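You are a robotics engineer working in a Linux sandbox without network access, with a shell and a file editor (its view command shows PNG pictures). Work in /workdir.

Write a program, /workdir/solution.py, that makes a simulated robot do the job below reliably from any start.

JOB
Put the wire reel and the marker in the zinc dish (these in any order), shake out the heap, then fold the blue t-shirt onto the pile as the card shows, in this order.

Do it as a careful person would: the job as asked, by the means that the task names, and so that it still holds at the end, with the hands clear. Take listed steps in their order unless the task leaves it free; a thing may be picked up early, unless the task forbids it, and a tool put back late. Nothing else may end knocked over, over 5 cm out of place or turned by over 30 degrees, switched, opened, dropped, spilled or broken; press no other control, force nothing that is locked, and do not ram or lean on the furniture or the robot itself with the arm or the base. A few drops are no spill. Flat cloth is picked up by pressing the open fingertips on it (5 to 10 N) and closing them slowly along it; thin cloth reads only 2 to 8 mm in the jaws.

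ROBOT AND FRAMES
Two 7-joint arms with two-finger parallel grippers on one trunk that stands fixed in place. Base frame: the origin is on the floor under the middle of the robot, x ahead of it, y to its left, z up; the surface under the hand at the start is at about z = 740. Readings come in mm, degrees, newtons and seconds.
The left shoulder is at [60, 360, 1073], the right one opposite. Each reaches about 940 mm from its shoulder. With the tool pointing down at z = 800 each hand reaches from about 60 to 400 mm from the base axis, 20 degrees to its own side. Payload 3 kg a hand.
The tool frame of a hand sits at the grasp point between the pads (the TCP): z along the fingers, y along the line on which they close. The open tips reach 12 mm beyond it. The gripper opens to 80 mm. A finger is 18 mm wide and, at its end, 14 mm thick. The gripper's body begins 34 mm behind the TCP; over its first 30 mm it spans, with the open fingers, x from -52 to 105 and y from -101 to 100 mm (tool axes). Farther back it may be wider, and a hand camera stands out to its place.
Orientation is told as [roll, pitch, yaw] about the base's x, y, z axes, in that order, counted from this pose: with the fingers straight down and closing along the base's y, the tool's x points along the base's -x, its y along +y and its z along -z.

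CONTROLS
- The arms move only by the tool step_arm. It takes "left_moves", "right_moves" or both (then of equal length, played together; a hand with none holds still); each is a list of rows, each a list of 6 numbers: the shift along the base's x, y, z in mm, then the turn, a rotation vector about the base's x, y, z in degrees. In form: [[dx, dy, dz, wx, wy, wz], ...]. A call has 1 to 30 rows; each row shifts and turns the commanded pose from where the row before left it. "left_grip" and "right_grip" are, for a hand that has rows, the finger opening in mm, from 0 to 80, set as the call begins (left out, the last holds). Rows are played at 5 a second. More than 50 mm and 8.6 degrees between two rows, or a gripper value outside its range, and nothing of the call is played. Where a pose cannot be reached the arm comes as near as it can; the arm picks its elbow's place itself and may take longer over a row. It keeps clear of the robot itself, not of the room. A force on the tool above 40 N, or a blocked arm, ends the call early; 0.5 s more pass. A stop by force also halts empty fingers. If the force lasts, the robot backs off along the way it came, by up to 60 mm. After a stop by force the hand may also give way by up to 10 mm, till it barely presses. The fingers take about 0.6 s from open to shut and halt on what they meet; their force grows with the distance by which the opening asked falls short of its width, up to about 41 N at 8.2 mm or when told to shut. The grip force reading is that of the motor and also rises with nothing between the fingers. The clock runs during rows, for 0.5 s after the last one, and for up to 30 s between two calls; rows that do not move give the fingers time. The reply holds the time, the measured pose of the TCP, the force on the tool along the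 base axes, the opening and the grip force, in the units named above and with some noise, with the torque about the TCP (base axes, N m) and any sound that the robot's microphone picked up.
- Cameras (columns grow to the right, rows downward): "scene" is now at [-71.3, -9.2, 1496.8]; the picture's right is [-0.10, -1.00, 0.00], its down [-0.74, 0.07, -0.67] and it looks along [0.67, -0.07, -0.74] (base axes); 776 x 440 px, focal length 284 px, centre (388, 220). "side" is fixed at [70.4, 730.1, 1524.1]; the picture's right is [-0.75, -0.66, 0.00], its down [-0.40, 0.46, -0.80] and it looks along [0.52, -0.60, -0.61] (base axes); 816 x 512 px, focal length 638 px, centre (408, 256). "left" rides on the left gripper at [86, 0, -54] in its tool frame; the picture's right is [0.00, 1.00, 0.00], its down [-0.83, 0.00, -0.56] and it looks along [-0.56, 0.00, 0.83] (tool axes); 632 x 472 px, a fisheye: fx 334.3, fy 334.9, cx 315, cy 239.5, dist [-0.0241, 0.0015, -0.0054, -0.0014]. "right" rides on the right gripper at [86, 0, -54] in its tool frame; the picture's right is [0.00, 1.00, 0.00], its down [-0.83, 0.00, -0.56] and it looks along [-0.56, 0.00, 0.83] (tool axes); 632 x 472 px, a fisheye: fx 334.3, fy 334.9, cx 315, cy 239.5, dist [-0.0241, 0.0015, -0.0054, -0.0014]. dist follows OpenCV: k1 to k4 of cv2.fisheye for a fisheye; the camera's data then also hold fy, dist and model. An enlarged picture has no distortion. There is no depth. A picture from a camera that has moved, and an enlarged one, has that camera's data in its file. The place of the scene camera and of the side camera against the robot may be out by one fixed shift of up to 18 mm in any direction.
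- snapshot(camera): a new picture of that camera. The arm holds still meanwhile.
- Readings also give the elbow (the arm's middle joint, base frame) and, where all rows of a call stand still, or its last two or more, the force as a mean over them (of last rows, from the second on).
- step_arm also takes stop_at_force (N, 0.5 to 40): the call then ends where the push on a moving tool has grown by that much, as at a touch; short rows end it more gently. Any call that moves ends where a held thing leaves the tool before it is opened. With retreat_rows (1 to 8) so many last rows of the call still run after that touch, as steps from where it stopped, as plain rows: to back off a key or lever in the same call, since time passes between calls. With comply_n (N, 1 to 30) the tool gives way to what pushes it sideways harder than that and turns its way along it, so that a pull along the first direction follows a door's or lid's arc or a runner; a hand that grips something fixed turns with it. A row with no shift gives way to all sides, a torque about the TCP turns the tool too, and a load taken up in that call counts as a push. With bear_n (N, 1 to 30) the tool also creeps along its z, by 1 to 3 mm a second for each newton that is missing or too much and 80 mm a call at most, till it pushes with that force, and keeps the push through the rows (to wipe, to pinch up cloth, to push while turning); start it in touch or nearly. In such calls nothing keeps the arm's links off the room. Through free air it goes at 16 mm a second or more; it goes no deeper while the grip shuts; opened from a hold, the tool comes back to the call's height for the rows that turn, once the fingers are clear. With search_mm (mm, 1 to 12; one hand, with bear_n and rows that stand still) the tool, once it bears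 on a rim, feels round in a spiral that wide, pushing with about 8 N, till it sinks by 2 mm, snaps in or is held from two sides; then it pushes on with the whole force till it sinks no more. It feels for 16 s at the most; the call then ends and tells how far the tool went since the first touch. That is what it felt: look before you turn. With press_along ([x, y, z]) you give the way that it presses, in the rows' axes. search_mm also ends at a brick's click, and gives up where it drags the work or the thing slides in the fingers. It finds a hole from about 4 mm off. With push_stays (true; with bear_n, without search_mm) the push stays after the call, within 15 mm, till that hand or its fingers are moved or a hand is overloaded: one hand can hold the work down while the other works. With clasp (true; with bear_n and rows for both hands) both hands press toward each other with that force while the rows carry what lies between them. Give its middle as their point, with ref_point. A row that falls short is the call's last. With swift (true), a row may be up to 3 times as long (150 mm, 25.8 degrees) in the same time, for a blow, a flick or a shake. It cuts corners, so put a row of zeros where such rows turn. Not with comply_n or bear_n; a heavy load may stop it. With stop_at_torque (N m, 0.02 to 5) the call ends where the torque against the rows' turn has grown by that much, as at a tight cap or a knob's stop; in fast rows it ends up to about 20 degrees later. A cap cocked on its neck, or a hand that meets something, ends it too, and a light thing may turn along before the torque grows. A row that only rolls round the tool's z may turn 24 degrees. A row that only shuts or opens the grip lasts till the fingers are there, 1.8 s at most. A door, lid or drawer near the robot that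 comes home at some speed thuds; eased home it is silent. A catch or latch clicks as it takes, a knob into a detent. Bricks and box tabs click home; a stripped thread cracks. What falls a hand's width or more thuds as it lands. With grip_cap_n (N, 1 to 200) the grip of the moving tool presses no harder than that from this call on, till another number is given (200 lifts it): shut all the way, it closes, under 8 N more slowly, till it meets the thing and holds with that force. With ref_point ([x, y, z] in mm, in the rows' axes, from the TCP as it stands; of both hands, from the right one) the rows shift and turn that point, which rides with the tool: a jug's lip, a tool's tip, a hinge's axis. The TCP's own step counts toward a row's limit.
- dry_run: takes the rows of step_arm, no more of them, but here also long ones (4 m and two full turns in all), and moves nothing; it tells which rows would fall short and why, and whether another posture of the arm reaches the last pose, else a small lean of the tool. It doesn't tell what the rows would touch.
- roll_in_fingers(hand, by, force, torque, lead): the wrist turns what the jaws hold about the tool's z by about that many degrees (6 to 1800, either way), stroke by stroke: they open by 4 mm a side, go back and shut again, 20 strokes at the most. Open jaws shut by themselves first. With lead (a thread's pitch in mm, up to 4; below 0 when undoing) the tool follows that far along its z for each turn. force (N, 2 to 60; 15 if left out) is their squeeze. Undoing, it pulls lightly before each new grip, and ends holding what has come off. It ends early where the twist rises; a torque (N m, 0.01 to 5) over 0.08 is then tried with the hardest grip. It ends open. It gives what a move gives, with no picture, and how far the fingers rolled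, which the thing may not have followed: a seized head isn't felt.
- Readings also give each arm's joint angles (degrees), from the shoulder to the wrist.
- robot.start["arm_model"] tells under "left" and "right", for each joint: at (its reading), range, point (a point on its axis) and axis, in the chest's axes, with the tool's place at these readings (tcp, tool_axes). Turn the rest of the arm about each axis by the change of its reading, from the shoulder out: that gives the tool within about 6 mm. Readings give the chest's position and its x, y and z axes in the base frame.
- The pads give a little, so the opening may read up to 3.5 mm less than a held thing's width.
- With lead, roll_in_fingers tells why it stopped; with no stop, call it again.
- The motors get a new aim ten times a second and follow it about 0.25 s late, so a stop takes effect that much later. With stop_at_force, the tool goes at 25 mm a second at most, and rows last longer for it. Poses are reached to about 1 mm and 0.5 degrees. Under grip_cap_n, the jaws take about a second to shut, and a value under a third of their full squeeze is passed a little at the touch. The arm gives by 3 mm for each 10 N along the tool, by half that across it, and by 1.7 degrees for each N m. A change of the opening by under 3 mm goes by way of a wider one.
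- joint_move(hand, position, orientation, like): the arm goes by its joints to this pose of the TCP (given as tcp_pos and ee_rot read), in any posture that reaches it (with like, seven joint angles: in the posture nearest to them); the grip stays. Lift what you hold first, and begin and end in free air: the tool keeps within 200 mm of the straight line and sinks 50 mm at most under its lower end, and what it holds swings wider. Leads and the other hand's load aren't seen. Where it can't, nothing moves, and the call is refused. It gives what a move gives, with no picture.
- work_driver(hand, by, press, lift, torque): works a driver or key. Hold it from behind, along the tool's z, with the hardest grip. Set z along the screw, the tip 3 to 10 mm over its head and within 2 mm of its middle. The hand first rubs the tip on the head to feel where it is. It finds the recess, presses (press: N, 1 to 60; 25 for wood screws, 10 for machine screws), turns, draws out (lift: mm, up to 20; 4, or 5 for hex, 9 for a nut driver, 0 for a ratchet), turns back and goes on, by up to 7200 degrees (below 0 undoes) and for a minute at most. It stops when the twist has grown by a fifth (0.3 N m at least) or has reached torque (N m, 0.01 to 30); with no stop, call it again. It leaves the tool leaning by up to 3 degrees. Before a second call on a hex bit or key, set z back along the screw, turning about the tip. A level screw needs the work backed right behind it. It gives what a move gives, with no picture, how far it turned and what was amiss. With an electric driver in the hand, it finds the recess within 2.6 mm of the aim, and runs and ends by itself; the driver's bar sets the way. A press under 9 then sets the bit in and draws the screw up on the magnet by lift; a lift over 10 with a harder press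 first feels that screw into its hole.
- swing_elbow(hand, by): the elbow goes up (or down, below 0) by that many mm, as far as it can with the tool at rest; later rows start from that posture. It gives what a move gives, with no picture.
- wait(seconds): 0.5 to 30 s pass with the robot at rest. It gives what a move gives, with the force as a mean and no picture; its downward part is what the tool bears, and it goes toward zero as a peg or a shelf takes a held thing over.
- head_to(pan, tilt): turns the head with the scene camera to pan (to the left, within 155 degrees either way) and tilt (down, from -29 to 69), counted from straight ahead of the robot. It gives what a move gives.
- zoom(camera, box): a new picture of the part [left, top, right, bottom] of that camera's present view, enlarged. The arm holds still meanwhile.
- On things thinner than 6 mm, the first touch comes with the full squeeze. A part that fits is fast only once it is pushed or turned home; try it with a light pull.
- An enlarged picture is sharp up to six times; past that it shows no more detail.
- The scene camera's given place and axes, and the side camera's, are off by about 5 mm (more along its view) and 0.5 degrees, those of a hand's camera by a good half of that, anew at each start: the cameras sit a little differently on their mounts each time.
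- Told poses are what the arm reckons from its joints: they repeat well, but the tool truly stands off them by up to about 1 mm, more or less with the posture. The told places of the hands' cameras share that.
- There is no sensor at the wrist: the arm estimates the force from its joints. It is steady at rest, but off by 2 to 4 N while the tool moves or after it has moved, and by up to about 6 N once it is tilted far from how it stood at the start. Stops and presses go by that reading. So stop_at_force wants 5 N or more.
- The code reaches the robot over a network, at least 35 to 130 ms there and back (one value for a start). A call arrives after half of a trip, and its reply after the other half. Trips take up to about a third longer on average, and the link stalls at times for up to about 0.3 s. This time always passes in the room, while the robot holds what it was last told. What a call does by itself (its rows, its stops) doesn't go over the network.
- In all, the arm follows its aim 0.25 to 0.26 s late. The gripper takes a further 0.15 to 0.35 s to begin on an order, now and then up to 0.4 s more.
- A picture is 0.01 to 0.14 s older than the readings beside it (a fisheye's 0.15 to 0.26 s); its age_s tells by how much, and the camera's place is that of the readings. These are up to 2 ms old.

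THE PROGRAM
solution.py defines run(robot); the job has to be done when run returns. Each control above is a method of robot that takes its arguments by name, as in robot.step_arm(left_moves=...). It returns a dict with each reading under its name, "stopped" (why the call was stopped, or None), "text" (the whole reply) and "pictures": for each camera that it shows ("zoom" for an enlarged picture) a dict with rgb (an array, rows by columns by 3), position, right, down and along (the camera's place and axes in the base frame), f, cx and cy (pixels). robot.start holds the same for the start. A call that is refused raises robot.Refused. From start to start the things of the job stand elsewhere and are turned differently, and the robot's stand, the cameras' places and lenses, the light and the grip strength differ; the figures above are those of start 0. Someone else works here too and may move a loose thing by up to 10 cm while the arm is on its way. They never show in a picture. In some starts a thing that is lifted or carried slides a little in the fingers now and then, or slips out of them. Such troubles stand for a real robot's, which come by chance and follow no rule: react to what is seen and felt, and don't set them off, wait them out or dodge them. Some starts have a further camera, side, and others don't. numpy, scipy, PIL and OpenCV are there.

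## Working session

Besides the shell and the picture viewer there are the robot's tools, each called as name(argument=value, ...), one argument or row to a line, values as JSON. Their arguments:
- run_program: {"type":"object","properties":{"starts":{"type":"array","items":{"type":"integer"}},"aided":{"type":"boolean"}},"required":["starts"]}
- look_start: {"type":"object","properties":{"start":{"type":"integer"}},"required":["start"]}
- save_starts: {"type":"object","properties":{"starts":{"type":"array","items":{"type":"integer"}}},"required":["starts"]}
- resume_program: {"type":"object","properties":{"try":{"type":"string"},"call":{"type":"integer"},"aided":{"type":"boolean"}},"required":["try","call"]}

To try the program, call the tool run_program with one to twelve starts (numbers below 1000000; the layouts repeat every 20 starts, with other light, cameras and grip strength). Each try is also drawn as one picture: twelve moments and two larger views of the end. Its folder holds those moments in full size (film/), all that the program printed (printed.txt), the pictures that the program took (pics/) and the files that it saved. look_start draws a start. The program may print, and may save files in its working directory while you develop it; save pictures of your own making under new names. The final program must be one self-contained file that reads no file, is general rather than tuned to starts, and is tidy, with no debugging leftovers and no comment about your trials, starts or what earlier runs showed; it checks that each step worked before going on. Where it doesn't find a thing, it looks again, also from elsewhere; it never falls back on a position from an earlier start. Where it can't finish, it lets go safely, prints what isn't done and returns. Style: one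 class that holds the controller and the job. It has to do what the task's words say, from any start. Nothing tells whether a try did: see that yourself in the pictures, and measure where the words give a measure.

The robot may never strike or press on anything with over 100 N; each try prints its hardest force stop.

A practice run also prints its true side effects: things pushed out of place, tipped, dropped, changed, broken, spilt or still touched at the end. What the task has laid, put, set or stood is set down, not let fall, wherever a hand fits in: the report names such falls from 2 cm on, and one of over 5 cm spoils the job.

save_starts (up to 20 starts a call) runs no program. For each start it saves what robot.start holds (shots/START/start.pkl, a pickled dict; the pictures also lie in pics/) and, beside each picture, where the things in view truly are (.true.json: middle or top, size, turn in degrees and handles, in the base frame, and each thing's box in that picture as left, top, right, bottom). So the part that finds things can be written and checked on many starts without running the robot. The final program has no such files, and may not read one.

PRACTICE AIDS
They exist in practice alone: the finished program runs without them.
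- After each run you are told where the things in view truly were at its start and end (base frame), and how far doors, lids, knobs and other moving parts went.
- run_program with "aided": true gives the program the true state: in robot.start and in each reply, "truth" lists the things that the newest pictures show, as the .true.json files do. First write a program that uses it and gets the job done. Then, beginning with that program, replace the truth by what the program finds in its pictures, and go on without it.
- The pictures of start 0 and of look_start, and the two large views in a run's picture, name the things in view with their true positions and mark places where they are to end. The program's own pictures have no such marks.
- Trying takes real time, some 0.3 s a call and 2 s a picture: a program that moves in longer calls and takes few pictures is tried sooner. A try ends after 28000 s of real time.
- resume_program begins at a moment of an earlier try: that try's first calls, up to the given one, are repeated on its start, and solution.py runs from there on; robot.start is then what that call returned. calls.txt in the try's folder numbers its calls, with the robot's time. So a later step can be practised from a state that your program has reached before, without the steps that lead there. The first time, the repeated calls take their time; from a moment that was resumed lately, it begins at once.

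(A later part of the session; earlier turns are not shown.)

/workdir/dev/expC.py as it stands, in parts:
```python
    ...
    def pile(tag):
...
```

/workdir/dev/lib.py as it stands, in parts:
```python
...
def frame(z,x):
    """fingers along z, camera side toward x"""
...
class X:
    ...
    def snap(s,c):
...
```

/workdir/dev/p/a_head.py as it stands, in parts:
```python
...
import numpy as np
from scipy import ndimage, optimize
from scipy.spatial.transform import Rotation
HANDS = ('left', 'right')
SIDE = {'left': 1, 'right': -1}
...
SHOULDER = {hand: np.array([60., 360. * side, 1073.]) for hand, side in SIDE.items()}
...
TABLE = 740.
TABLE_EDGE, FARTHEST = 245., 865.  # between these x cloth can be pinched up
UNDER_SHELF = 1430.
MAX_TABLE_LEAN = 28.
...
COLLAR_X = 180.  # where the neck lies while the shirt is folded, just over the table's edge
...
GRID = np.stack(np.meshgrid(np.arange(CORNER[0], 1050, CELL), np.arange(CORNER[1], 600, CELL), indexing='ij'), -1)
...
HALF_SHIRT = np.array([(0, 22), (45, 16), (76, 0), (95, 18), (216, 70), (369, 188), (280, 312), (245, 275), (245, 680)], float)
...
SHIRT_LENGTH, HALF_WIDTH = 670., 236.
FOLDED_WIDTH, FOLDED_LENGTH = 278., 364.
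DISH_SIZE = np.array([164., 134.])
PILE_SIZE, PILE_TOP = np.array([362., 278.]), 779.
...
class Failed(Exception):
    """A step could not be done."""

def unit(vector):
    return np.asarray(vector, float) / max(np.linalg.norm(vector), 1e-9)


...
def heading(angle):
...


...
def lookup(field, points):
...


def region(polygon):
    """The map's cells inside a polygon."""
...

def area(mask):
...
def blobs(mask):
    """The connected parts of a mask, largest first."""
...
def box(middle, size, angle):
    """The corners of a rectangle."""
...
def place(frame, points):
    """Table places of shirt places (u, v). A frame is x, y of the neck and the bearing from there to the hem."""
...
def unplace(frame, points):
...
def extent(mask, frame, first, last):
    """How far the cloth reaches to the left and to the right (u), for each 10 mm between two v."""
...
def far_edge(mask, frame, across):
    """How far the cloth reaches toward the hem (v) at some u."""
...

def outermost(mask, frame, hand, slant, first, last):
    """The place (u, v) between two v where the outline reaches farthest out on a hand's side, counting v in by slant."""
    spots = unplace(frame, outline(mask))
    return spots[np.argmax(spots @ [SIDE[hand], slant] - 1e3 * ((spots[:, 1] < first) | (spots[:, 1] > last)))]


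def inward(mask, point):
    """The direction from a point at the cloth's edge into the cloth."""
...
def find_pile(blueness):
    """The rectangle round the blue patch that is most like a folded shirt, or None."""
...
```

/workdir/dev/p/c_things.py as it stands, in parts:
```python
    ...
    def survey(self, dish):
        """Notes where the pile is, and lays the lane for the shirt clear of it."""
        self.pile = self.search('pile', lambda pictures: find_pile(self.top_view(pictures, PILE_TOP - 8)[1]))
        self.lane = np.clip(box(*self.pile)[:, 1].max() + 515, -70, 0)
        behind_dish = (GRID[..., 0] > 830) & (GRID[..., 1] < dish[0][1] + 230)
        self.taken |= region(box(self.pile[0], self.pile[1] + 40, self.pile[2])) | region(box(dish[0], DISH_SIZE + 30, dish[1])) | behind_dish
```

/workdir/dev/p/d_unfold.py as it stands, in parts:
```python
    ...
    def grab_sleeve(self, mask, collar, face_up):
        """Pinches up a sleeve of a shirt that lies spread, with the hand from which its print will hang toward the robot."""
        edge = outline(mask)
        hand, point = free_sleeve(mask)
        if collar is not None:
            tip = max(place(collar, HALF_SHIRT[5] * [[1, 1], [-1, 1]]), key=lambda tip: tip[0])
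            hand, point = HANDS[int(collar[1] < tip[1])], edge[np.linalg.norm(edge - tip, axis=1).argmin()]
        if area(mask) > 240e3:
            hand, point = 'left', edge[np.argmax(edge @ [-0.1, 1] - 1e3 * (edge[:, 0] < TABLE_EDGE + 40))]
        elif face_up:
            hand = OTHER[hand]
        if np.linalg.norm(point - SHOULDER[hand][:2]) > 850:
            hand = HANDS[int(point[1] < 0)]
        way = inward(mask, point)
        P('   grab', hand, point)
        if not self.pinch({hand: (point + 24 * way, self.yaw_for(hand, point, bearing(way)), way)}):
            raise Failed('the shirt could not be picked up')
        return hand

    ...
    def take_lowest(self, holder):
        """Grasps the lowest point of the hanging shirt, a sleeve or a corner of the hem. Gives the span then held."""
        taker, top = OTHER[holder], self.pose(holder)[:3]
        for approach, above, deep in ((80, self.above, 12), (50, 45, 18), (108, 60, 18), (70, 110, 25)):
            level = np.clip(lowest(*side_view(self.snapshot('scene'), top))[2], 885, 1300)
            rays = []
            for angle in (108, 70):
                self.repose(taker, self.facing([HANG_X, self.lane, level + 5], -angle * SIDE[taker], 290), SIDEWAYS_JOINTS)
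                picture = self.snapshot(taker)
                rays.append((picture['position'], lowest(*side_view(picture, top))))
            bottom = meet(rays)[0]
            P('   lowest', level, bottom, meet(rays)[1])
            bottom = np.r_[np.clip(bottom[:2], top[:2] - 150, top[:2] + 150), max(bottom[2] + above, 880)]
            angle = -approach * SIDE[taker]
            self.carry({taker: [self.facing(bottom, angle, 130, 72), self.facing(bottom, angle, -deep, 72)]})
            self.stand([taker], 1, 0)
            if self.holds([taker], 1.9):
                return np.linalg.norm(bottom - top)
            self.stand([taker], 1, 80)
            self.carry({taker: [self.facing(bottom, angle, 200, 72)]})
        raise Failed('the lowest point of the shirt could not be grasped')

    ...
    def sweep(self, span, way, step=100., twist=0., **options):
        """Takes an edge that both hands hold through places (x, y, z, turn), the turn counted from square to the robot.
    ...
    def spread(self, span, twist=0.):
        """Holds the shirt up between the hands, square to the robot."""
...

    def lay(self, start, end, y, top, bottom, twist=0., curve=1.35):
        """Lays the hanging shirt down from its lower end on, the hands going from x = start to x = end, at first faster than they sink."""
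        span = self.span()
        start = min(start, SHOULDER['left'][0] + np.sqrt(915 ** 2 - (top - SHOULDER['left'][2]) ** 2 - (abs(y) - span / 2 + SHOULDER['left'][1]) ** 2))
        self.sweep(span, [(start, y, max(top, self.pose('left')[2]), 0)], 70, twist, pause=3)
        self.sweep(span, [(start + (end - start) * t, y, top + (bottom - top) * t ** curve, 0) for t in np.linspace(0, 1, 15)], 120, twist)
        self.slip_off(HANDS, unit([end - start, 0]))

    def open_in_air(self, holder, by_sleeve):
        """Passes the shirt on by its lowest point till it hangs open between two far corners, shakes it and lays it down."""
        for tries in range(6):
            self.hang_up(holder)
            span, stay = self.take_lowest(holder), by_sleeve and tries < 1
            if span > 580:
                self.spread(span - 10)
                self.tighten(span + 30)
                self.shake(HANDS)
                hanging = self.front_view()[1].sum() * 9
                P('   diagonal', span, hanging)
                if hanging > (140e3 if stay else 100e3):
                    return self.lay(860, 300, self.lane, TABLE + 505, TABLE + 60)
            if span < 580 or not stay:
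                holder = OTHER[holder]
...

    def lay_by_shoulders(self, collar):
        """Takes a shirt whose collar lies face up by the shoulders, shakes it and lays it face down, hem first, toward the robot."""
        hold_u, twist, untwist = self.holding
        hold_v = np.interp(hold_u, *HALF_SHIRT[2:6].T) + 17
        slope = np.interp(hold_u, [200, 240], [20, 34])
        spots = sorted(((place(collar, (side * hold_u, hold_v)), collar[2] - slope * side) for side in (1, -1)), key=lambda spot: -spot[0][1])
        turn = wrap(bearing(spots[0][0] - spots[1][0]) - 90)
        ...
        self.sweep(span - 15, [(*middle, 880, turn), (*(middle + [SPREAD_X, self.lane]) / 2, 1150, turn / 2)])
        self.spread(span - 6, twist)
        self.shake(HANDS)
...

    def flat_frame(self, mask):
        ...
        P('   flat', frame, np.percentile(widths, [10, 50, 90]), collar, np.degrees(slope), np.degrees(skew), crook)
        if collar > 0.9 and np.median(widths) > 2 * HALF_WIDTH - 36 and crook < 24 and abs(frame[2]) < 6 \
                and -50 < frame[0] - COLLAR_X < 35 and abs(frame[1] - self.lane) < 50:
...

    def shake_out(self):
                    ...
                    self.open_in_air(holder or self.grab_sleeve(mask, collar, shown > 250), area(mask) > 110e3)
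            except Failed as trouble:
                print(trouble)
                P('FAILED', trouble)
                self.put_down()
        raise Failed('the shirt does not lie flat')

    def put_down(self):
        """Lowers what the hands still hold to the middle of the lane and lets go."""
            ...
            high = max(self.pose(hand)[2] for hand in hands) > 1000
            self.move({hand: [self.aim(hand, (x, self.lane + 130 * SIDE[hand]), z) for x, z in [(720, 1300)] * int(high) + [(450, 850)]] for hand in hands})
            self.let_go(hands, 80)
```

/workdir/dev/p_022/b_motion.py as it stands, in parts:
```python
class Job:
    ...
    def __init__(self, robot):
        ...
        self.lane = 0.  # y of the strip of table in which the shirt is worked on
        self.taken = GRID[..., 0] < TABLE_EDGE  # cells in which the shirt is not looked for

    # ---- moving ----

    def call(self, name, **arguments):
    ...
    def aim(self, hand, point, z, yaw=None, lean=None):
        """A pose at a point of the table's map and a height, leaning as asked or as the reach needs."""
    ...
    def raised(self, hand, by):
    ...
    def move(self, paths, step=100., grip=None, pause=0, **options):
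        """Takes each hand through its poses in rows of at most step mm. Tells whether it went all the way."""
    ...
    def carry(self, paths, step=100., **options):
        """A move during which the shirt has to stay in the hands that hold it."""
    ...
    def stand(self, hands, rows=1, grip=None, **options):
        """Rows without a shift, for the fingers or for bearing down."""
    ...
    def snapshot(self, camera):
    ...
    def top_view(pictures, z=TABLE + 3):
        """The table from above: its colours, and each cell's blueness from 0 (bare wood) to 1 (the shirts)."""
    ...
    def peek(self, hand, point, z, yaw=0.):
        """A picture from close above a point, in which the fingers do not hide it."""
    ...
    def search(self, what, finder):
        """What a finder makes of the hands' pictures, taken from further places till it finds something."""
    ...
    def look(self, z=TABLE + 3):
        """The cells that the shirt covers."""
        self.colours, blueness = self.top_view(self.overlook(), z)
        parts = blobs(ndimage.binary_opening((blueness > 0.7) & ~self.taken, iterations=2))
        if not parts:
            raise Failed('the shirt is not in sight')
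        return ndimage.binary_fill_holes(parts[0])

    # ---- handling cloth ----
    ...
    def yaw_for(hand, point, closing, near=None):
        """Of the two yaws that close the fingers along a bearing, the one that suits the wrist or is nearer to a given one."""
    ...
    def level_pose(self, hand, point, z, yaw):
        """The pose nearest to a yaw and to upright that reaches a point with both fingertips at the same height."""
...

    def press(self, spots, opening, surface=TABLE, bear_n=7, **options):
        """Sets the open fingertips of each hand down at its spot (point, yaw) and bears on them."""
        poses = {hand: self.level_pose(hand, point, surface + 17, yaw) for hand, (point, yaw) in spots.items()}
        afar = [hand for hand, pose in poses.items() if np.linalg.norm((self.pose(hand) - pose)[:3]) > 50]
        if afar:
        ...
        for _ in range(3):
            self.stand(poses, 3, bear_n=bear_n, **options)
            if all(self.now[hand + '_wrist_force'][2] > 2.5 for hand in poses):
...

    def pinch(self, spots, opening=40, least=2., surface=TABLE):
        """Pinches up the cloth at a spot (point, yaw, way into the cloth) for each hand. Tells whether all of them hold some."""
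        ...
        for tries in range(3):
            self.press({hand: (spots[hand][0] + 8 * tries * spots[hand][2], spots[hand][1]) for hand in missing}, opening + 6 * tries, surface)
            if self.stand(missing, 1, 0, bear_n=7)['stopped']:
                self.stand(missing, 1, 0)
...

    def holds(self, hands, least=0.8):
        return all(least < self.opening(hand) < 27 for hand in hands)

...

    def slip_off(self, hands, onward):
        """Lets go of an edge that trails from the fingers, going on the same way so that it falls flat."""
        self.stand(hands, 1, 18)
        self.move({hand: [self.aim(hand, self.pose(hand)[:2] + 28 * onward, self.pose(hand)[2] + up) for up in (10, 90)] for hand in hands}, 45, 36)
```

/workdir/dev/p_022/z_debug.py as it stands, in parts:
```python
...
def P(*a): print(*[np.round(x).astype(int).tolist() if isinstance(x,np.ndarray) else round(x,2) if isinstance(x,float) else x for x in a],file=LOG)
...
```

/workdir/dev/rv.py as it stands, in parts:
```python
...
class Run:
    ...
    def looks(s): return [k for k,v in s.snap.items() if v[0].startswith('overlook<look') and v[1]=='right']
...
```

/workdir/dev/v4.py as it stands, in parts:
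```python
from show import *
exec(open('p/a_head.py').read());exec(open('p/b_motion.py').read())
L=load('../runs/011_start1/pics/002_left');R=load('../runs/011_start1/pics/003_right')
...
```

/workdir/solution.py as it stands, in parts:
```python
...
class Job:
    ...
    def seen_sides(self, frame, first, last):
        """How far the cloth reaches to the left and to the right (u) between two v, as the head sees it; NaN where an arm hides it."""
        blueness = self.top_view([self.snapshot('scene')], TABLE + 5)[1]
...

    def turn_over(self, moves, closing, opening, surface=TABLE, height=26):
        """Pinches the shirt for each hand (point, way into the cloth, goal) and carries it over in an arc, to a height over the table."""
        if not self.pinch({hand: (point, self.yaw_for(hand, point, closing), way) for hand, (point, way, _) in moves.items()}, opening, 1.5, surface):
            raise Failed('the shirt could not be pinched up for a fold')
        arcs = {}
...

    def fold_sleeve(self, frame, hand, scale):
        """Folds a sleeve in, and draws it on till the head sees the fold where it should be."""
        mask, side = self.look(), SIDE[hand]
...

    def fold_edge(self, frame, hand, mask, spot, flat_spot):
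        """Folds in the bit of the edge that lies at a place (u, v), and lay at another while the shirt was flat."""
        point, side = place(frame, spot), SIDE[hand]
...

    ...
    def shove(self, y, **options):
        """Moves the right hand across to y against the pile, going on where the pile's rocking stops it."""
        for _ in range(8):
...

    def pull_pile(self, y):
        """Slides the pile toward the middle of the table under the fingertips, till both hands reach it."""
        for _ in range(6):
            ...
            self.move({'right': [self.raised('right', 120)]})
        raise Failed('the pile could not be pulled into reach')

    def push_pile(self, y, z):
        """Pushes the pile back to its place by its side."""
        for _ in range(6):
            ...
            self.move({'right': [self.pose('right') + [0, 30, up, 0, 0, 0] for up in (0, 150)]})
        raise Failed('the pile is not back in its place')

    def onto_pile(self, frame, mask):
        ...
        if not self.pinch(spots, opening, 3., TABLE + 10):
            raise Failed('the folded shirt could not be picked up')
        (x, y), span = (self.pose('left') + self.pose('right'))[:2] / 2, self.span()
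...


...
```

View /workdir/dev/out/a.png

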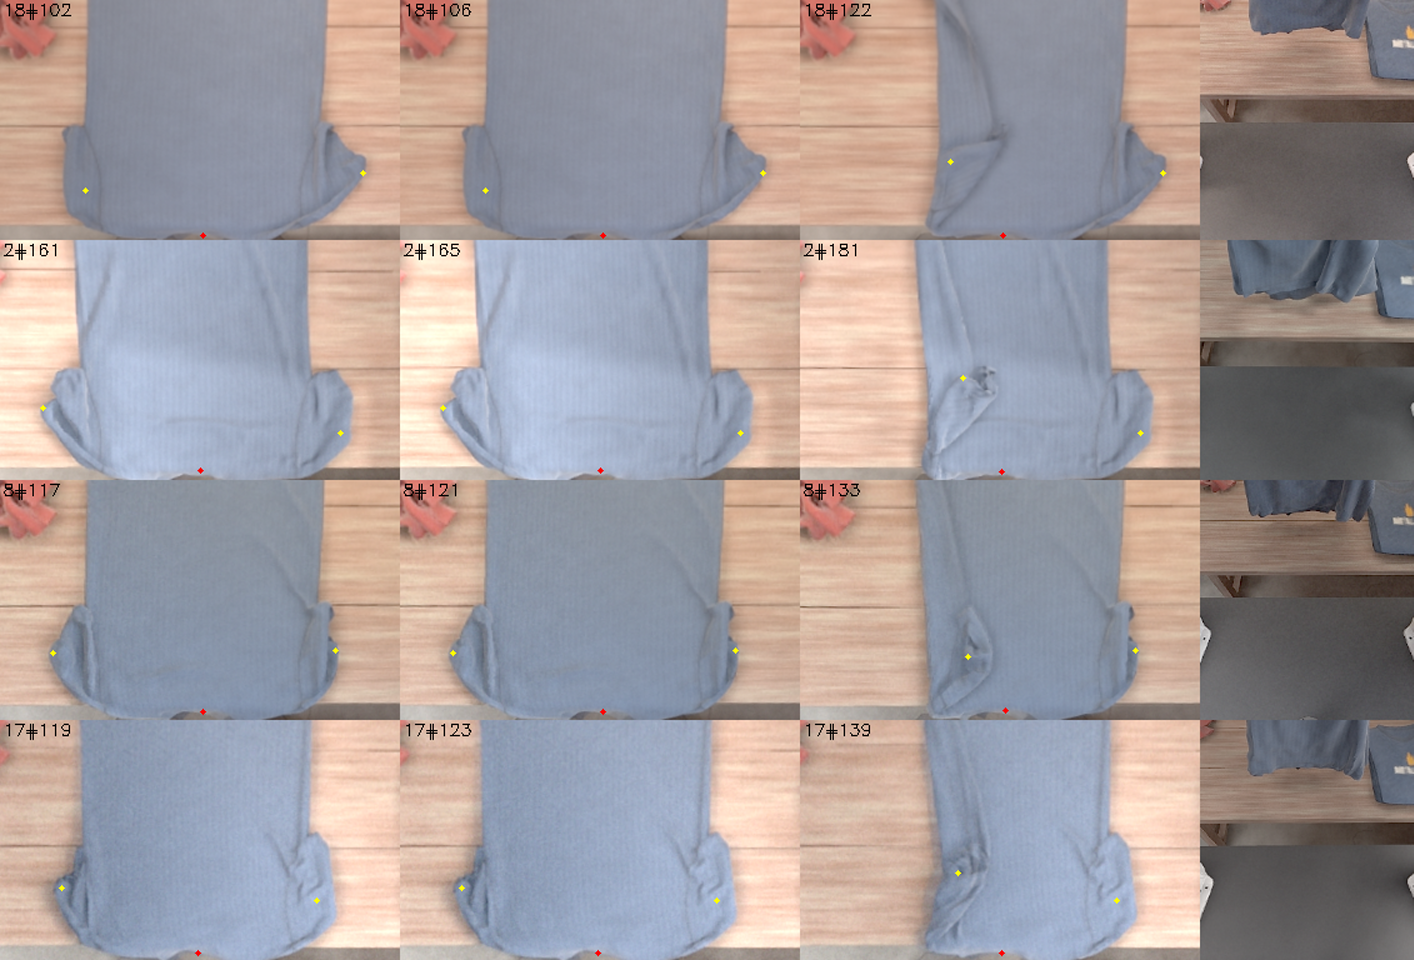

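```bash
cd /workdir/dev; for s in 17 5 0 2 8 1; do echo "== $s"; grep -E "^(   (scale|sleeve|excess)|      edges)|pinch<turn_over" ../runs/023_start$s/log.txt | sed -E 's/ q\[.*//' | awk '/sleeve left/{h=1} /sleeve right/{h=-1} /edges/{ if (h==0 || $2==h) print; next} {print}' | head -22 | cut -c1-150; done
```

```text
== 17
      edges 1 [223, 223, 223, 224, 223, 224, 224]
      edges -1 [242, 242, 242, 242, 242, 242, 242]
   scale [226, -226] [223, -242]
   sleeve left 222.87 211.59
#127 t199.7|3874 pinch<turn_over 1  l:395,231,757 F0,-1,7 w8.1 r[0,0,0]
      edges 1 [187, 187, 185, 0, 0, 0, 0, 0, 0, 0, 0, 0]
   excess 54.01 45 [116, 211]
      edges 1 [146, 146, 145, 0, 0, 0, 0, 0, 0, 0, 0, 0]
   excess 13.18 22.41 [71, 211]
      edges 1 [125, 126, 127, 122, 0, 0, 0, 0, 0, 0, 0, 0]
   excess -6.26 -10.64 [49, 211]
   sleeve right -251.0 212.35
#143 t219.5|4203 pinch<turn_over 1  r:392,-241,757 F1,0,6 w5.6 r[0,0,0]
      edges -1 [182, 183, 184, 181, 0, 0, 0, 0, 0, 0, 0, 0]
   excess 31.07 45 [-89, 212]
      edges -1 [160, 161, 160, 160, 0, 0, 0, 0, 0, 0, 0, 0]
   excess 9.29 15.8 [-44, 212]
      edges -1 [150, 151, 152, 152, 0, 0, 0, 0, 0, 0, 0, 0]
   excess 1.32 2.25 [-29, 212]
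#159 t244.0|4627 pinch<turn_over 1  r:796,-176,756 F0,0,7 w5.3 r[0,0,19]
#170 t264.9|4941 pinch<turn_over 1  l:829,155,760 F-2,0,7 w5.3 r[0,-11,0]
== 5
      edges 1 [212, 212, 211, 212, 213, 214, 215]
      edges -1 [243, 244, 246, 246, 248, 249, 250]
   scale [226, -225] [212, -246]
   sleeve left 243.13 153.64
#112 t166.2|2686 pinch<turn_over 1  l:336,246,759 F2,0,7 w5.5 r[0,14,-89]
      edges 1 [0, 0, 0, 0, 0, 0, 0, 0, 0, 0, 0, 0]
   excess nan 30.6 [96, 153]
      edges 1 [0, 0, 0, 0, 0, 0, 0, 0, 0, 0, 0, 0]
   excess nan 0.0 [65, 153]
   sleeve right -234.88 246.07
#126 t183.6|3057 pinch<turn_over 1  r:433,-231,756 F-2,-1,6 w4.4 r[0,0,90]
      edges -1 [223, 229, 226, 214, 203, 197, 0, 0, 0, 0, 0, 0]
   excess 56.49 45 [-103, 245]
      edges -1 [194, 199, 198, 186, 170, 161, 0, 0, 0, 0, 0, 0]
   excess 28.92 45 [-59, 245]
      edges -1 [163, 169, 162, 150, 135, 126, 0, 0, 0, 0, 0, 0]
   excess -10.67 -18.14 [-14, 246]
#142 t201.7|3448 pinch<turn_over 1  l:790,226,755 F0,1,7 w1.1 r[0,0,0]
#145 t207.4|3573 pinch<turn_over 1  l:787,219,754 F-2,-1,7 w4.4 r[0,0,0]
#155 t225.7|3858 pinch<turn_over 1  r:799,-184,755 F-2,1,6 w4.4 r[0,-1,0]
#165 t241.3|4055 pinch<turn_over 1  l:838,120,758 F-1,-1,6 w4.1 r[0,-14,0]
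== 0
      edges 1 [240, 238, 239, 238, 240, 240, 242]
      edges -1 [210, 210, 212, 212, 214, 214, 216]
   scale [224, -221] [239, -212]
   sleeve left 204.31 302.86
#154 t243.5|4496 pinch<turn_over 1  l:486,202,755 F0,0,6 w2.6 r[0,0,0]
      edges 1 [239, 259, 274, 282, 287, 288, 279, 235, 220, 199, 201, 0]
   excess 93.11 45 [134, 303]
      edges 1 [211, 228, 242, 252, 260, 266, 270, 261, 205, 189, 177, 0]
   excess 75.95 45 [89, 302]
      edges 1 [184, 196, 208, 214, 221, 228, 231, 232, 221, 164, 156, 154]
   excess 48.34 45 [44, 302]
      edges 1 [160, 164, 174, 183, 185, 190, 193, 194, 190, 175, 127, 130]
   excess 23.48 39.92 [-1, 302]
   sleeve right -228.54 277.21
#173 t266.9|4910 pinch<turn_over 1  r:457,-230,756 F-1,2,6 w3.9 r[0,0,0]
      edges -1 [198, 205, 208, 210, 213, 216, 216, 200, 183, 0, 0, 0]
   excess 77.89 45 [-110, 277]
      edges -1 [168, 170, 171, 174, 175, 175, 176, 172, 160, 162, 0, 0]
   excess 43.56 45 [-65, 277]
      edges -1 [144, 138, 139, 139, 138, 136, 137, 136, 138, 138, 140, 0]
   excess 11.02 18.73 [-20, 276]
      edges -1 [128, 124, 126, 126, 126, 126, 126, 128, 128, 130, 132, 133]
== 2
      edges 1 [233, 233, 236, 237, 238, 239, 239]
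      edges -1 [231, 230, 229, 229, 229, 228, 229]
   scale [228, -228] [237, -229]
   sleeve left 256.55 234.91
#169 t279.6|4628 pinch<turn_over 1  l:403,269,756 F1,-1,8 w3.2 r[0,0,1]
      edges 1 [190, 192, 193, 193, 193, 190, 0, 0, 0, 0, 0, 0]
   excess 46.97 45 [83, 234]
      edges 1 [167, 168, 164, 161, 159, 152, 148, 0, 0, 0, 0, 0]
   excess 14.67 24.95 [38, 234]
      edges 1 [153, 152, 147, 139, 137, 137, 137, 0, 0, 0, 0, 0]
   excess -6.07 -10.32 [14, 233]
   sleeve right -296.11 213.27
#185 t300.1|4971 pinch<turn_over 1  r:385,-282,756 F0,-1,6 w3.8 r[0,0,0]
      edges -1 [157, 155, 154, 155, 156, 152, 0, 0, 0, 0, 0, 0]
   excess 18.59 31.6 [-41, 213]
      edges -1 [138, 136, 139, 139, 137, 137, 137, 0, 0, 0, 0, 0]
   excess 0.97 1.66 [-10, 212]
#199 t320.2|5341 pinch<turn_over 1  l:836,168,757 F0,0,7 w6.0 r[0,-10,0]
#209 t337.9|5619 pinch<turn_over 1  r:804,-167,755 F2,2,7 w4.8 r[0,-3,0]
#219 t354.0|5795 pinch<turn_over 1  l:824,130,757 F-1,-2,6 w1.8 r[0,-11,1]
== 8
      edges 1 [236, 236, 234, 236, 234, 236, 234]
      edges -1 [237, 238, 238, 238, 240, 239, 0]
   scale [230, -230] [234, -238]
   sleeve left 275.59 164.95
#125 t199.4|3554 pinch<turn_over 1  l:349,272,758 F2,-2,8 w8.4 r[0,16,-91]
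      edges 1 [142, 142, 144, 0, 0, 0, 0, 0, 0, 0, 0, 0]
   excess 3.18 5.41 [62, 164]
   sleeve right -245.96 180.74
#137 t214.4|3794 pinch<turn_over 1  r:357,-250,760 F2,-1,7 w3.9 r[0,6,89]
      edges -1 [169, 168, 161, 0, 0, 0, 0, 0, 0, 0, 0, 0]
   excess 21.89 37.21 [-94, 179]
      edges -1 [149, 143, 134, 117, 0, 0, 0, 0, 0, 0, 0, 0]
   excess -6.36 -10.82 [-56, 179]
#151 t230.9|4075 pinch<turn_over 1  l:828,160,758 F1,-2,6 w2.2 r[0,-10,-40]
#161 t253.6|4390 pinch<turn_over 1  r:776,-236,755 F0,0,7 w4.8 r[0,0,32]
#171 t276.3|4772 pinch<turn_over 1  l:837,117,758 F1,-2,7 w6.9 r[0,-15,-1]
== 1
      edges 1 [246, 246, 246, 244, 244, 244, 242]
      edges -1 [224, 224, 223, 222, 221, 224, 224]
   scale [230, -230] [244, -224]
   sleeve left 286.27 197.48
#137 t209.8|3531 pinch<turn_over 1  l:358,283,756 F0,0,6 w2.2 r[0,4,0]
      edges 1 [176, 179, 180, 180, 182, 183, 183, 0, 0, 0, 0, 0]
   excess 30.09 45 [53, 197]
      edges 1 [150, 154, 154, 154, 155, 157, 157, 157, 157, 0, 0, 0]
   excess 4.54 7.72 [8, 197]
      edges 1 [147, 149, 151, 150, 152, 153, 153, 153, 153, 0, 0, 0]
   excess 1.59 2.7 [1, 197]
   sleeve right -312.4 210.46
#154 t232.8|3829 pinch<turn_over 1  r:366,-314,755 F1,-1,7 w2.6 r[0,4,0]
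      edges -1 [157, 162, 164, 167, 173, 174, 176, 177, 180, 186, 0, 0]
   excess 40.51 45 [-27, 210]
      edges -1 [139, 142, 144, 146, 150, 152, 154, 155, 156, 160, 162, 163]
   excess 21.84 37.12 [18, 210]
      edges -1 [117, 121, 124, 126, 129, 132, 134, 137, 139, 142, 145, 146]
   excess 0.41 0.7 [55, 210]
#170 t249.6|4102 pinch<turn_over 1  l:809,180,758 F0,-1,7 w2.2 r[0,-4,0]
#180 t262.2|4246 pinch<turn_over 1  r:808,-201,755 F1,1,6 w3.5 r[0,-2,0]
#190 t285.0|4570 pinch<turn_over 1  l:818,106,760 F0,0,7 w6.7 r[0,-11,0]
```

```bash
cd /workdir/dev; cp -r p p_023; python3 - <<'E'
import re
def sub(f,a,b,n=1):
    s=open(f).read();assert s.count(a)>=1,(f,a);open(f,'w').write(s.replace(a,b) if n==0 else s.replace(a,b,n))
A,B,C,D='p/a_head.py','p/b_motion.py','p/c_things.py','p/d_unfold.py'
sub(A,"FOLDED_WIDTH, FOLDED_LENGTH = 278., 364.\n","HALF_STRIP, FOLDED_LENGTH = 129., 360.  # where the side folds and the cross fold are made\n")
sub(A,"def outermost(",'''def crossings(blueness, frame, starts, way):
    """For lines that run one way from places (u, v): after how many mm the cloth gives way to bare table; NaN where that is hidden."""
    steps = np.arange(0, 220, 2.)
    inner, outer = (lookup(blueness, place(frame, starts[:, None] + np.outer(steps + by, way))) for by in (-8, 8))
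    return np.array([steps[row].mean() if row.any() else np.nan for row in (inner > 0.7) & (outer < 0.3)])


def outermost(''')
sub(B,"        self.taken = GRID[..., 0] < TABLE_EDGE  # cells in which the shirt is not looked for\n",
"        self.taken = GRID[..., 0] < TABLE_EDGE  # cells in which the shirt is not looked for\n        self.pile = None  # middle, size and bearing of the pile\n")
sub(B,'''        parts = blobs(ndimage.binary_opening((blueness > 0.7) & ~self.taken, iterations=2))
        if not parts:
            raise Failed('the shirt is not in sight')
        return ndimage.binary_fill_holes(parts[0])
''','''        pile = region(box(self.pile[0], self.pile[1] + 40, self.pile[2]))
        cloth = ndimage.binary_opening((blueness > 0.7) & ~self.taken & ~pile, iterations=2)
        if area(cloth) < 15e3:
            raise Unseen('the shirt is not in sight')
        return ndimage.binary_fill_holes(blobs(cloth)[0])
''')
sub(A,'''def unit(''','''class Unseen(Failed):
    """The shirt does not lie on the free part of the table."""


def unit(''')
sub(C,"region(box(self.pile[0], self.pile[1] + 40, self.pile[2])) | ","")
sub(B,"def press(self, spots, opening, surface=TABLE, bear_n=7, **options):","def press(self, poses, opening, surface):")
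sub(B,'''        """Sets the open fingertips of each hand down at its spot (point, yaw) and bears on them."""
        poses = {hand: self.level_pose(hand, point, surface + 17, yaw) for hand, (point, yaw) in spots.items()}
''','''        """Sets the open fingertips of each hand down on a surface and bears on them."""
''')
sub(B,"self.stand(poses, 3, bear_n=bear_n, **options)","self.stand(poses, 3, bear_n=7)")
sub(B,'''            self.press({hand: (spots[hand][0] + 8 * tries * spots[hand][2], spots[hand][1]) for hand in missing}, opening + 6 * tries, surface)
''','''            self.press({hand: self.level_pose(hand, point + 8 * tries * way, surface + 17, yaw)
                        for hand, (point, yaw, way) in spots.items() if hand in missing}, opening + 6 * tries, surface)
''')
sub(B,'''    def holds(''','''    def scoop(self, edges, angle):
        """Takes all layers of a thick fold at a point of its edge for each hand; angle is the bearing out of the cloth.

        One finger pins the layers while the other comes along the table and pushes them up against it."""
        def pose(hand, opening, depth):
            lean = np.degrees(np.arcsin(self.stack / (opening + 14)))
            point = edges[hand] + (opening / 2 - depth + 0.2 * lean) * heading(angle)
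            return np.r_[point, TABLE + 17, angle - 90 * SIDE[hand], -lean * heading(angle)]

        missing = list(edges)
        for depth in self.depth, self.depth + 12:
            openings = (depth + 12) * np.array(self.stages)
            self.press({hand: pose(hand, openings[0], depth) for hand in missing}, openings[0], TABLE + 2)
            for before, after in zip(openings, openings[1:]):
                self.move({hand: [self.pose(hand) + pose(hand, after, depth) - pose(hand, before, depth)] for hand in missing}, grip=after, bear_n=7)
            if self.stand(missing, 1, 0, bear_n=7)['stopped']:
                self.stand(missing, 1, 0)
            missing = [hand for hand in missing if not self.holds([hand], 5.5)]
            if not missing:
                break
        return self.holds(edges, 2.5)

    def holds(''')
sub(B,'''    def slip_off(self, hands, onward):
        """Lets go of an edge that trails from the fingers, going on the same way so that it falls flat."""
        self.stand(hands, 1, 18)
        self.move({hand: [self.aim(hand, self.pose(hand)[:2] + 28 * onward, self.pose(hand)[2] + up) for up in (10, 90)] for hand in hands}, 45, 36)
''','''    def slip_off(self, hands, onward, opening=18, by=28):
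        """Lets go of an edge that trails from the fingers, going on the same way so that it falls flat."""
        self.stand(hands, 1, opening)
        self.move({hand: [self.aim(hand, self.pose(hand)[:2] + by * onward, self.pose(hand)[2] + up) for up in (10, 90)] for hand in hands}, 45, opening + 18)
''')
sub(D,'''        if np.linalg.norm(point - SHOULDER[hand][:2]) > 850:
            hand = HANDS[int(point[1] < 0)]
''','''        beyond = np.linalg.norm(edge - SHOULDER[hand][:2], axis=1) > 858
        nearest = edge[np.argmin(np.linalg.norm(edge - point, axis=1) + 1e3 * beyond)]
        if np.linalg.norm(nearest - point) < 120:
            point = nearest
        else:
            hand = HANDS[int(point[1] < 0)]
''')
sub(D,"(80, self.above, 12)","(80, 25, 12)")
sub(D,'''def lay(self, start, end, y, top, bottom, twist=0., curve=1.35):
        """Lays the hanging shirt down from its lower end on, the hands going from x = start to x = end, at first faster than they sink."""
        span = self.span()
        start = min(start, SHOULDER['left'][0] + np.sqrt(915 ** 2 - (top - SHOULDER['left'][2]) ** 2 - (abs(y) - span / 2 + SHOULDER['left'][1]) ** 2))
        self.sweep(span, [(start, y, max(top, self.pose('left')[2]), 0)], 70, twist, pause=3)
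        self.sweep(span, [(start + (end - start) * t, y, top + (bottom - top) * t ** curve, 0) for t in np.linspace(0, 1, 15)], 120, twist)
        self.slip_off(HANDS, unit([end - start, 0]))
''','''def lower(self, start, end, y, top, bottom, twist=0., curve=1.35):
        """Lays the hanging shirt down from its lower end on, the hands going from x = start to x = end, at first faster than they sink."""
        self.sweep(self.span(), [(start + (end - start) * t, y, top + (bottom - top) * t ** curve, 0) for t in np.linspace(0, 1, 15)], 120, twist)

    def farthest(self, y, z):
        """The largest x to which both hands can take what they hold."""
        shoulder = SHOULDER['left']
        return shoulder[0] + np.sqrt(915 ** 2 - (z - shoulder[2]) ** 2 - (abs(y) - self.span() / 2 + shoulder[1]) ** 2)

    def lay(self, start, end, top, bottom, twist=0.):
        """Lays the hanging shirt down in the lane, toward the robot, and lets go of it."""
        start = min(start, self.farthest(self.lane, top))
        self.sweep(self.span(), [(start, self.lane, max(top, self.pose('left')[2]), 0)], 70, twist, pause=3)
        self.lower(start, end, self.lane, top, bottom, twist)
        self.slip_off(HANDS, heading(180))
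''')
sub(D,"self.lay(860, 300, self.lane, TABLE","self.lay(860, 300, TABLE")
sub(D,'''        hold_u, twist, untwist = self.holding
        hold_v = np.interp(hold_u, *HALF_SHIRT[2:6].T) + 17
        slope = np.interp(hold_u, [200, 240], [20, 34])
        spots = sorted(((place(collar, (side * hold_u, hold_v)), collar[2] - slope * side) for''','''        hold = HALF_SHIRT[4] + [-1, 17]
        spots = sorted(((place(collar, hold * [side, 1]), collar[2] - 25 * side) for''')
sub(D,"self.spread(span - 6, twist)","self.spread(span - 6, 25)")
sub(D,'''        self.snapshot('scene')
        self.lay(940, COLLAR_X + 12 + hold_v, self.lane, TABLE + SHIRT_LENGTH - hold_v + 30, TABLE + 22, untwist)''',
'''        self.lay(940, COLLAR_X + 12 + hold[1], TABLE + SHIRT_LENGTH - hold[1] + 30, TABLE + 22, 11)''')
sub(D,"abs(frame[2]) < 6","abs(frame[2]) < 8")
sub(D,'''            except Failed as trouble:
                print(trouble)
                P('FAILED', trouble)
                self.put_down()
''','''            except Failed as trouble:
                print(trouble)
                P('FAILED', trouble)
                self.put_down()
''')
sub(D,"(x, self.lane + 130 * SIDE[hand])","(x, self.lane + 40 + 120 * SIDE[hand])")
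E
cat > p/e_fold.py <<'E'

    # ---- folding ----

    def head_view(self, z):
        return self.top_view([self.snapshot('scene')], z)[1]

    def seen_sides(self, frame, first, last):
        """How far the cloth reaches to the left and to the right (u) between two v, as the head sees it; NaN where an arm hides it."""
        blueness, sides = self.head_view(TABLE + 5), []
        for side in SIDE.values():
            reach = 70 + crossings(blueness, frame, np.array([(70 * side, v) for v in range(first, last, 10)]), (side, 0))
            P('      edges', side, np.nan_to_num(reach)[::2])
            sides.append(side * np.nanpercentile(reach, 20) if np.isfinite(reach).sum() > 3 else np.nan)
        return np.array(sides)

    def seen_skew(self, frame):
        """The slope dv/du of the cross fold as the head sees it between the wrists."""
        across = np.arange(-110, 111, 10.)
        reach = crossings(self.head_view(TABLE + 10), frame, np.array([(u, 250) for u in across]), (0, 1))
        seen = np.isfinite(reach)
        P('      fold', np.nan_to_num(reach + 250)[::2])
        return stats.theilslopes(reach[seen], across[seen])[0] if seen.sum() > 9 else 0.

    def turn_over(self, moves, closing, opening, surface=TABLE, height=26):
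        """Pinches the shirt for each hand (point, way into the cloth, goal) and carries it over in an arc, to a height over the table."""
        if not self.pinch({hand: (point, self.yaw_for(hand, point, closing), way) for hand, (point, way, _) in moves.items()}, opening, 1.5, surface):
            raise Failed('the shirt could not be pinched up for a fold')
        arcs = {}
        for hand, (point, _, goal) in moves.items():
            start, onward = self.pose(hand)[:2], unit(goal - point)
            goal = goal - (start - point) @ onward * onward
            rise = 0.36 * np.linalg.norm(goal - start)
            arcs[hand] = [self.aim(hand, start + (goal - start) * (1 - np.cos(t)) / 2, TABLE + max(height, 26 + rise * np.sin(t) ** 0.8))
                          for t in np.linspace(0, 3.1415, 9)[1:]]
        self.carry(arcs, 70)

    def draw(self, hand, shift, z):
        """Slowly draws on the cloth that a hand holds."""
        self.carry({hand: [self.aim(hand, self.pose(hand)[:2] + shift, z)]}, 25, pause=1)

    def fold_sleeve(self, frame, hand, scale):
        """Folds a sleeve in, and draws it on till the head sees the fold where it should be."""
        side = SIDE[hand]
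        way = heading(frame[2] - 90 * side)
        u, v = outermost(self.look(), frame, hand, 0, *self.sleeving[1:]) - [self.sleeving[0] * side, 0]
        P('   sleeve', hand, u, v)
        self.turn_over({hand: (place(frame, (u, v)), way, place(frame, (side * (2 * HALF_STRIP + 72) - u, v)))}, frame[2] + 90, 36, height=50)
        for _ in range(4):
            excess = side * np.polyval(scale, self.seen_sides(frame, 110, 340)[HANDS.index(hand)]) - HALF_STRIP - 5
            by = min(1.4 * np.nan_to_num(excess), 50, side * unplace(frame, self.pose(hand)[:2])[0] + 85)
            P('   excess', excess, by, unplace(frame, self.pose(hand)[:2]))
            if by < 7:
                break
            self.draw(hand, by * way, TABLE + 50)
        self.carry({hand: [self.aim(hand, self.pose(hand)[:2] + 5 * way, TABLE + 30)]})
        self.slip_off([hand], way)

    def fold_edge(self, frame, hand, mask, spot, flat_spot):
        """Folds in the bit of the edge that lies at a place (u, v), and lay at another while the shirt was flat."""
        point, side = place(frame, spot), SIDE[hand]
        way = inward(mask, point)
        u, v = unplace(frame, place(frame, flat_spot) + 15 * way)
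        P('   corner', hand, spot, flat_spot)
        self.turn_over({hand: (point + 15 * way, way, place(frame, (side * (2 * HALF_STRIP + 32) - u, v)))}, 90, 34)
        self.slip_off([hand], heading(frame[2] - 90 * side))

    def draw_in(self, frame, hand, spot):
        """Narrows the strip where its side bulges to a place (u, v), by drawing the flap on top farther in."""
        way = heading(frame[2] - 90 * SIDE[hand])
        point = place(frame, spot) + 36 * way
        P('   draw_in', hand, spot)
        if self.pinch({hand: (point, self.yaw_for(hand, point, frame[2] + 90), -way)}, 32, 1.2, TABLE + 4):
            self.draw(hand, (1.6 * (abs(spot[0]) - HALF_STRIP) + 4) * way, TABLE + 28)
            self.slip_off([hand], way, by=18)

    def fold_sides(self, frame):
        """Folds in the sleeves and the corners of the hem, and then straightens the sides."""
        flat = self.look()
        self.call('head_to', pan=0, tilt=55)
        sides = np.median(extent(flat, frame, 340, 480), axis=1)
        seen = self.seen_sides(frame, 340, 480)
        scale = np.polyfit(np.where(np.abs(seen - sides) < 45, seen, sides), sides, 1)
        P('   scale', sides, seen)
        for hand in HANDS:
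            self.fold_sleeve(frame, hand, scale)
        last = {'left': 720, 'right': CLEAR_OF_CARD - frame[0]}
        for hand in HANDS:
            mask = self.look()
            corner, flat_corner = (outermost(cloth, frame, hand, 0.5, 450, last[hand]) for cloth in (mask, flat))
            if abs(corner[0]) > HALF_STRIP + 6:
                self.fold_edge(frame, hand, mask, corner, flat_corner)
        for _ in range(self.touches):
            mask = self.look(TABLE + 6)
            P('   strip', *extent(mask, frame, 80, 680)[:, ::4])
            reach = ndimage.uniform_filter1d(np.abs(extent(mask, frame, 100, 640)), 3, axis=1)
            side, row = np.unravel_index(reach.argmax(), reach.shape)
            hand, spot = HANDS[side], np.array([SIDE[HANDS[side]] * reach.max(), np.clip(100 + 10 * row, 120, 610)])
            if reach.max() < HALF_STRIP + 10:
                break
            if reach.max() > HALF_STRIP + 48:
                self.fold_edge(frame, hand, mask, spot, spot)
            else:
                self.draw_in(frame, hand, spot)

    @staticmethod
    def far_points(mask, frame, half_span):
        """For each hand, a place (u, v) on the far edge of the folded shirt, as far from its middle as a function of its half width says."""
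        end = far_edge(mask, frame, [0])[0]
        sides = np.median(extent(mask, frame, end - 90, end - 30), axis=1)
        across = sides.mean() + half_span(np.ptp(sides) / 2) * np.array([1, -1])
        return dict(zip(HANDS, np.c_[across, far_edge(mask, frame, across - [10, -10])]))

    def fold_hem(self, frame):
        """Folds the hem up to the shoulders, and draws it on at one side till the head sees the fold square."""
        mask, back = self.look(TABLE + 5), -heading(frame[2])
        P('   strip', *extent(mask, frame, 80, 680)[:, ::4])
        ends = self.far_points(mask, frame, lambda half: max(113, half - 24))
        P('   hem', *ends.values())
        self.turn_over({hand: (place(frame, (u, v - 16)), back, place(frame, (u, 2 * FOLDED_LENGTH + 68 - (v - 16))))
                        for hand, (u, v) in ends.items()}, frame[2] + 90, 34, TABLE + 3, 38)
        for _ in range(2):
            skew = self.seen_skew(frame) * self.span()
            P('   skew', skew)
            if abs(skew) < 7:
                break
            self.draw(HANDS[int(skew < 0)], min(1.6 * abs(skew), 32) * back, TABLE + 38)
        self.slip_off(HANDS, back)

    # ---- the pile ----

    def pile_view(self, z):
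        """Colours and blueness round the pile, as seen from straight above it."""
        colours, blueness = self.top_view([self.peek('right', self.pile[0], 1200)], z)
        return colours, blueness * (GRID[..., 1] < max(self.lane - HALF_STRIP - 30, self.pile[0][1] + 175))

    def measure_pile(self, z=PILE_TOP - 3):
        """Notes where the pile is."""
        found = find_pile(self.pile_view(z)[1]) or self.search('pile', lambda pictures: find_pile(self.top_view(pictures, z)[1] * (GRID[..., 1] < self.lane - 160)))
        P('   pile', *found)
        self.pile = found
        return found[0]

    def shove(self, y, **options):
        """Moves the right hand across to y against the pile, going on where the pile's rocking stops it."""
        for _ in range(8):
            if self.move({'right': [self.pose('right') + [0, y - self.pose('right')[1], 0, 0, 0, 0]]}, 10, **options):
                return
            if options:
                self.stand(['right'], 4, **options)

    def pull_pile(self, y):
        """Slides the pile toward the middle of the table under the fingertips, till both hands reach it."""
        for _ in range(6):
            middle = self.measure_pile()
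            if middle[1] > y - 22:
                return
            pose = self.aim('right', middle + [10, 0], PILE_TOP + 24, 0, (-20, 0))
            self.move({'right': [pose + [0, 0, 120, 0, 0, 0], pose]}, 100, 70)
            self.stand(['right'], 8, bear_n=18, press_along=[0, 0, -1])
            self.shove(y + 8, bear_n=18, press_along=[0, 0, -1])
            self.pile = self.pose('right')[:2] - [10, 10], *self.pile[1:]
            self.move({'right': [self.raised('right', 120)]})
        raise Failed('the pile could not be pulled into reach')

    def push_pile(self, y, z):
        """Pushes the pile back to its place by its side."""
        for _ in range(6):
            middle = self.measure_pile(z)
            if middle[1] < y + 15:
                return
            pose = self.aim('right', middle + [10, self.pile[1][1] / 2 + 36], TABLE + 16, 90, (0, -30))
            self.move({'right': [pose + [0, 0, 190, 0, 0, 0], pose + [0, 0, 30, 0, 0, 0]]}, 100, 78)
            self.move({'right': [pose]}, 15)
            self.shove(y + PILE_SIZE[1] / 2 + 21)
            self.pile = middle + [0, min(0, self.pose('right')[1] - pose[1] + 20)], *self.pile[1:]
            self.move({'right': [self.pose('right') + [0, 30, up, 0, 0, 0] for up in (0, 150)]})
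        raise Failed('the pile is not back in its place')

    def onto_pile(self, frame):
        """Takes the packet by its fold, where the flaps lie inside it, and lays it over on the pile, collar first."""
        mask, back = self.look(TABLE + 10), -heading(frame[2])
        ends = self.far_points(mask, frame, lambda half: np.clip(2 * half - self.narrow, 76, 105))
        P('   packet', *ends.values(), *extent(mask, frame, 80, 360)[:, ::3])
        edges = {hand: place(frame, end) for hand, end in ends.items()}
        if self.depth:
            held = self.scoop(edges, frame[2])
        else:
            held = self.pinch({hand: (edge + 10 * back, frame[2] - 90 * SIDE[hand], back) for hand, edge in edges.items()}, 50, 3., TABLE + 10)
        if not held:
            raise Failed('the folded shirt could not be picked up')
        length = np.mean([v for _, v in ends.values()]) + 10
        (x, y), (pile_x, pile_y) = (self.pose('left') + self.pose('right'))[:2] / 2, self.pile[0]
        near, high = pile_x - self.pile[1][0] / 2, PILE_TOP + length + 45
        start = min(near + length + 5, self.farthest(pile_y, high))
        P('   near', near, length, start)
        self.sweep(self.span(), [(x, y, 850, frame[2]), ((x + start) / 2, y, 1020, 0), (start, y, high, 0), (start, pile_y, high, 0)], 70, pause=1)
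        self.snapshot('scene')
        self.lower(start, near + 28, pile_y, PILE_TOP + length - 30, PILE_TOP + 34, curve=1.2)
        self.slip_off(HANDS, heading(180), 26, 40)
E
sed -i 's/^from scipy import ndimage, optimize$/from scipy import ndimage, optimize, stats/; s/^UNDER_SHELF = 1430\.$/UNDER_SHELF, CLEAR_OF_CARD = 1430., 820.  # the highest z at the back of the table, and the largest x beside the card/' p/a_head.py
cat sim/ex.py | cut -c1-250; ./t.sh <<'E'
for st in (18,7,5,17,0,8,2,1):
    r=Run(23,st)
    k=[k for k,v in r.snap.items() if v[0].startswith('fold_hem') and v[1]=='scene'][0]
    F=np.array(eval([l for l in r.L if l.startswith('FLAT')][0][5:]),float)
    b=r.top(k,750)[1];across=np.arange(-110,111,10.)
    reach=crossings(b,F,np.array([(u,250) for u in across]),(0,1));seen=np.isfinite(reach)
    k2=min(x for x in r.looks() if x>k);b2=r.top(k2,750)[1];r2=crossings(b2,F,np.array([(u,250) for u in across]),(0,1))
    print(st,seen.sum(),round(stats.theilslopes(reach[seen],across[seen])[0]*226,1),round(stats.theilslopes(r2,across)[0]*226,1),round(np.nanmedian(reach)+250),round(np.median(r2)+250))
E
```

```text
import sys,os,time,copy
sys.path.insert(0,'/workdir/dev/sim');from world import *
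from sheet import sheet
def loadjob(parts=None):
    import glob
    src=''.join(open(f).read() for f in sorted(glob.glob('/workdir/dev/p/[a-y]_*.py')))
    g={'__name__':'job','P':lambda *a:print(*[np.round(x).astype(int).tolist() if isinstance(x,np.ndarray) else round(x,1) if isinstance(x,float) else x for x in a])};open('/tmp/job_all.py','w').write(src);exec(compile(src,'/tmp/job_all.py','exec'),g
box_=box;G=loadjob();globals().update({k:v for k,v in G.items() if k not in('project','__name__','__builtins__')})
def disp(im): return np.ascontiguousarray(im[::-1,::-1])
def px(p): c=to_cells(p);return (int(GRID.shape[1]-1-c[1]),int(GRID.shape[0]-1-c[0]))
def edges(r,n=300):
    """top view with the true boundary drawn: red top edge, green hem, yellow sleeve ends"""
    im=r.view(at=(600,r.off*.5-60,740),half=440,n=n);P=r.c.P;U=r.c.UV
    f=lambda p:(int(n*.65-(p[1]-r.off*.5+60)*n/880),int(n/2-(p[0]-600)*n/880))
    for uv,col in[((76,0),(0,0,255)),((216,70),(255,0,255)),((369,188),(0,255,255)),((280,312),(0,160,160)),((245,680),(0,255,0))]:
        for s in(1,-1): cv2.circle(im,f(r.at(s*uv[0],uv[1])),3,col,-1)
    return im
def clear(r):
    for o in r.obj.values(): o['p']=r.dish+[0,0,10]
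    j=Job(r);j.lane=min(0,max(-70,r.pile[1]+140+515));j.taken|=(GRID[...,1]<r.pile[1]+152)&(GRID[...,0]<680)|(GRID[...,1]<-330+r.off)&(GRID[...,0]>850);return j
class Trace:
    """prints calls and keeps a film"""
    def __init__(s,r,verbose=1): s.r=r;s.start=r.start;s.Refused=Refused;s.v=verbose;s.film=[];s.n=0
    def __getattr__(s,name):
        def f(**k):
            r=s.r;n0=len(r.notes);o=getattr(r,name)(**k);s.n+=1;fr=sys._getframe(1);st=[]
            while fr and len(st)<2:
                if fr.f_code.co_name not in('call','move','carry','stand','snapshot','<listcomp>','<dictcomp>','<module>'): st.append(fr.f_code.co_name)
                fr=fr.f_back
            hs=[h for h in HS if h+'_moves' in k];I=lambda v:','.join('%d'%round(x) for x in v)
            if hs and (s.v or len(r.notes)>n0):
                print(f'#{s.n} {r.t:.0f} {"<".join(st)}',*[f"{h[0]}:{I(r.p[h])}"+(f" [{I(r.c.UV[r.pin[h][0],:2].mean(0))}]" if r.pin[h] is not None else '') for h in hs],*r.notes[n0:][:2])
            if hs and s.v:
                c=dict(position=np.array([1040,420,1560.]),f=150,cx=100,cy=100);c['along']=unit([420,-30,1120]-c['position']);c['right']=unit(np.cross(c['along'],[0,0,1]));c['down']=np.cross(c['along'],c['right'])
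                im=r.render(c,(200,200)).clip(0,255).astype(np.uint8)[:,:,::-1].copy();cv2.putText(im,str(s.n),(3,14),0,.5,(0,255,0),1);s.film.append(im)
            return o
        return f
SV=[];_sv=G['side_view']
def side_view_spy(picture,top,width=210.):
    P_,m,seen=_sv(picture,top,width);im=(255*(sample(picture,P_)[0][:,:,::-1]/255.)**.65).astype(np.uint8).copy()
    cv2.drawContours(im,cv2.findContours(m.astype(np.uint8),0,1)[0],-1,(0,255,0),1)
    SV.append(cv2.resize(im,None,fx=.6,fy=.6));return P_,m,seen
G['side_view']=side_view_spy
18 22 22.6 24.1 370 358
7 22 14.1 0.0 393 363
5 20 -22.6 -21.2 342 346
17 20 -10.5 -1.9 336 345Traceback (most recent call last):
  File "/workdir/dev/_t.py", line 9, in <module>
    print(st,seen.sum(),round(stats.theilslopes(reach[seen],across[seen])[0]*226,1),round(stats.theilslopes(r2,across)[0]*226,1),round(np.nanmedian(reach)+250),round(np.median(r2)+250))
                                                                                                                                                                ~~~~~^^^^^^^^^^^^^^^^^^^
ValueError: cannot convert float NaN to integer
```

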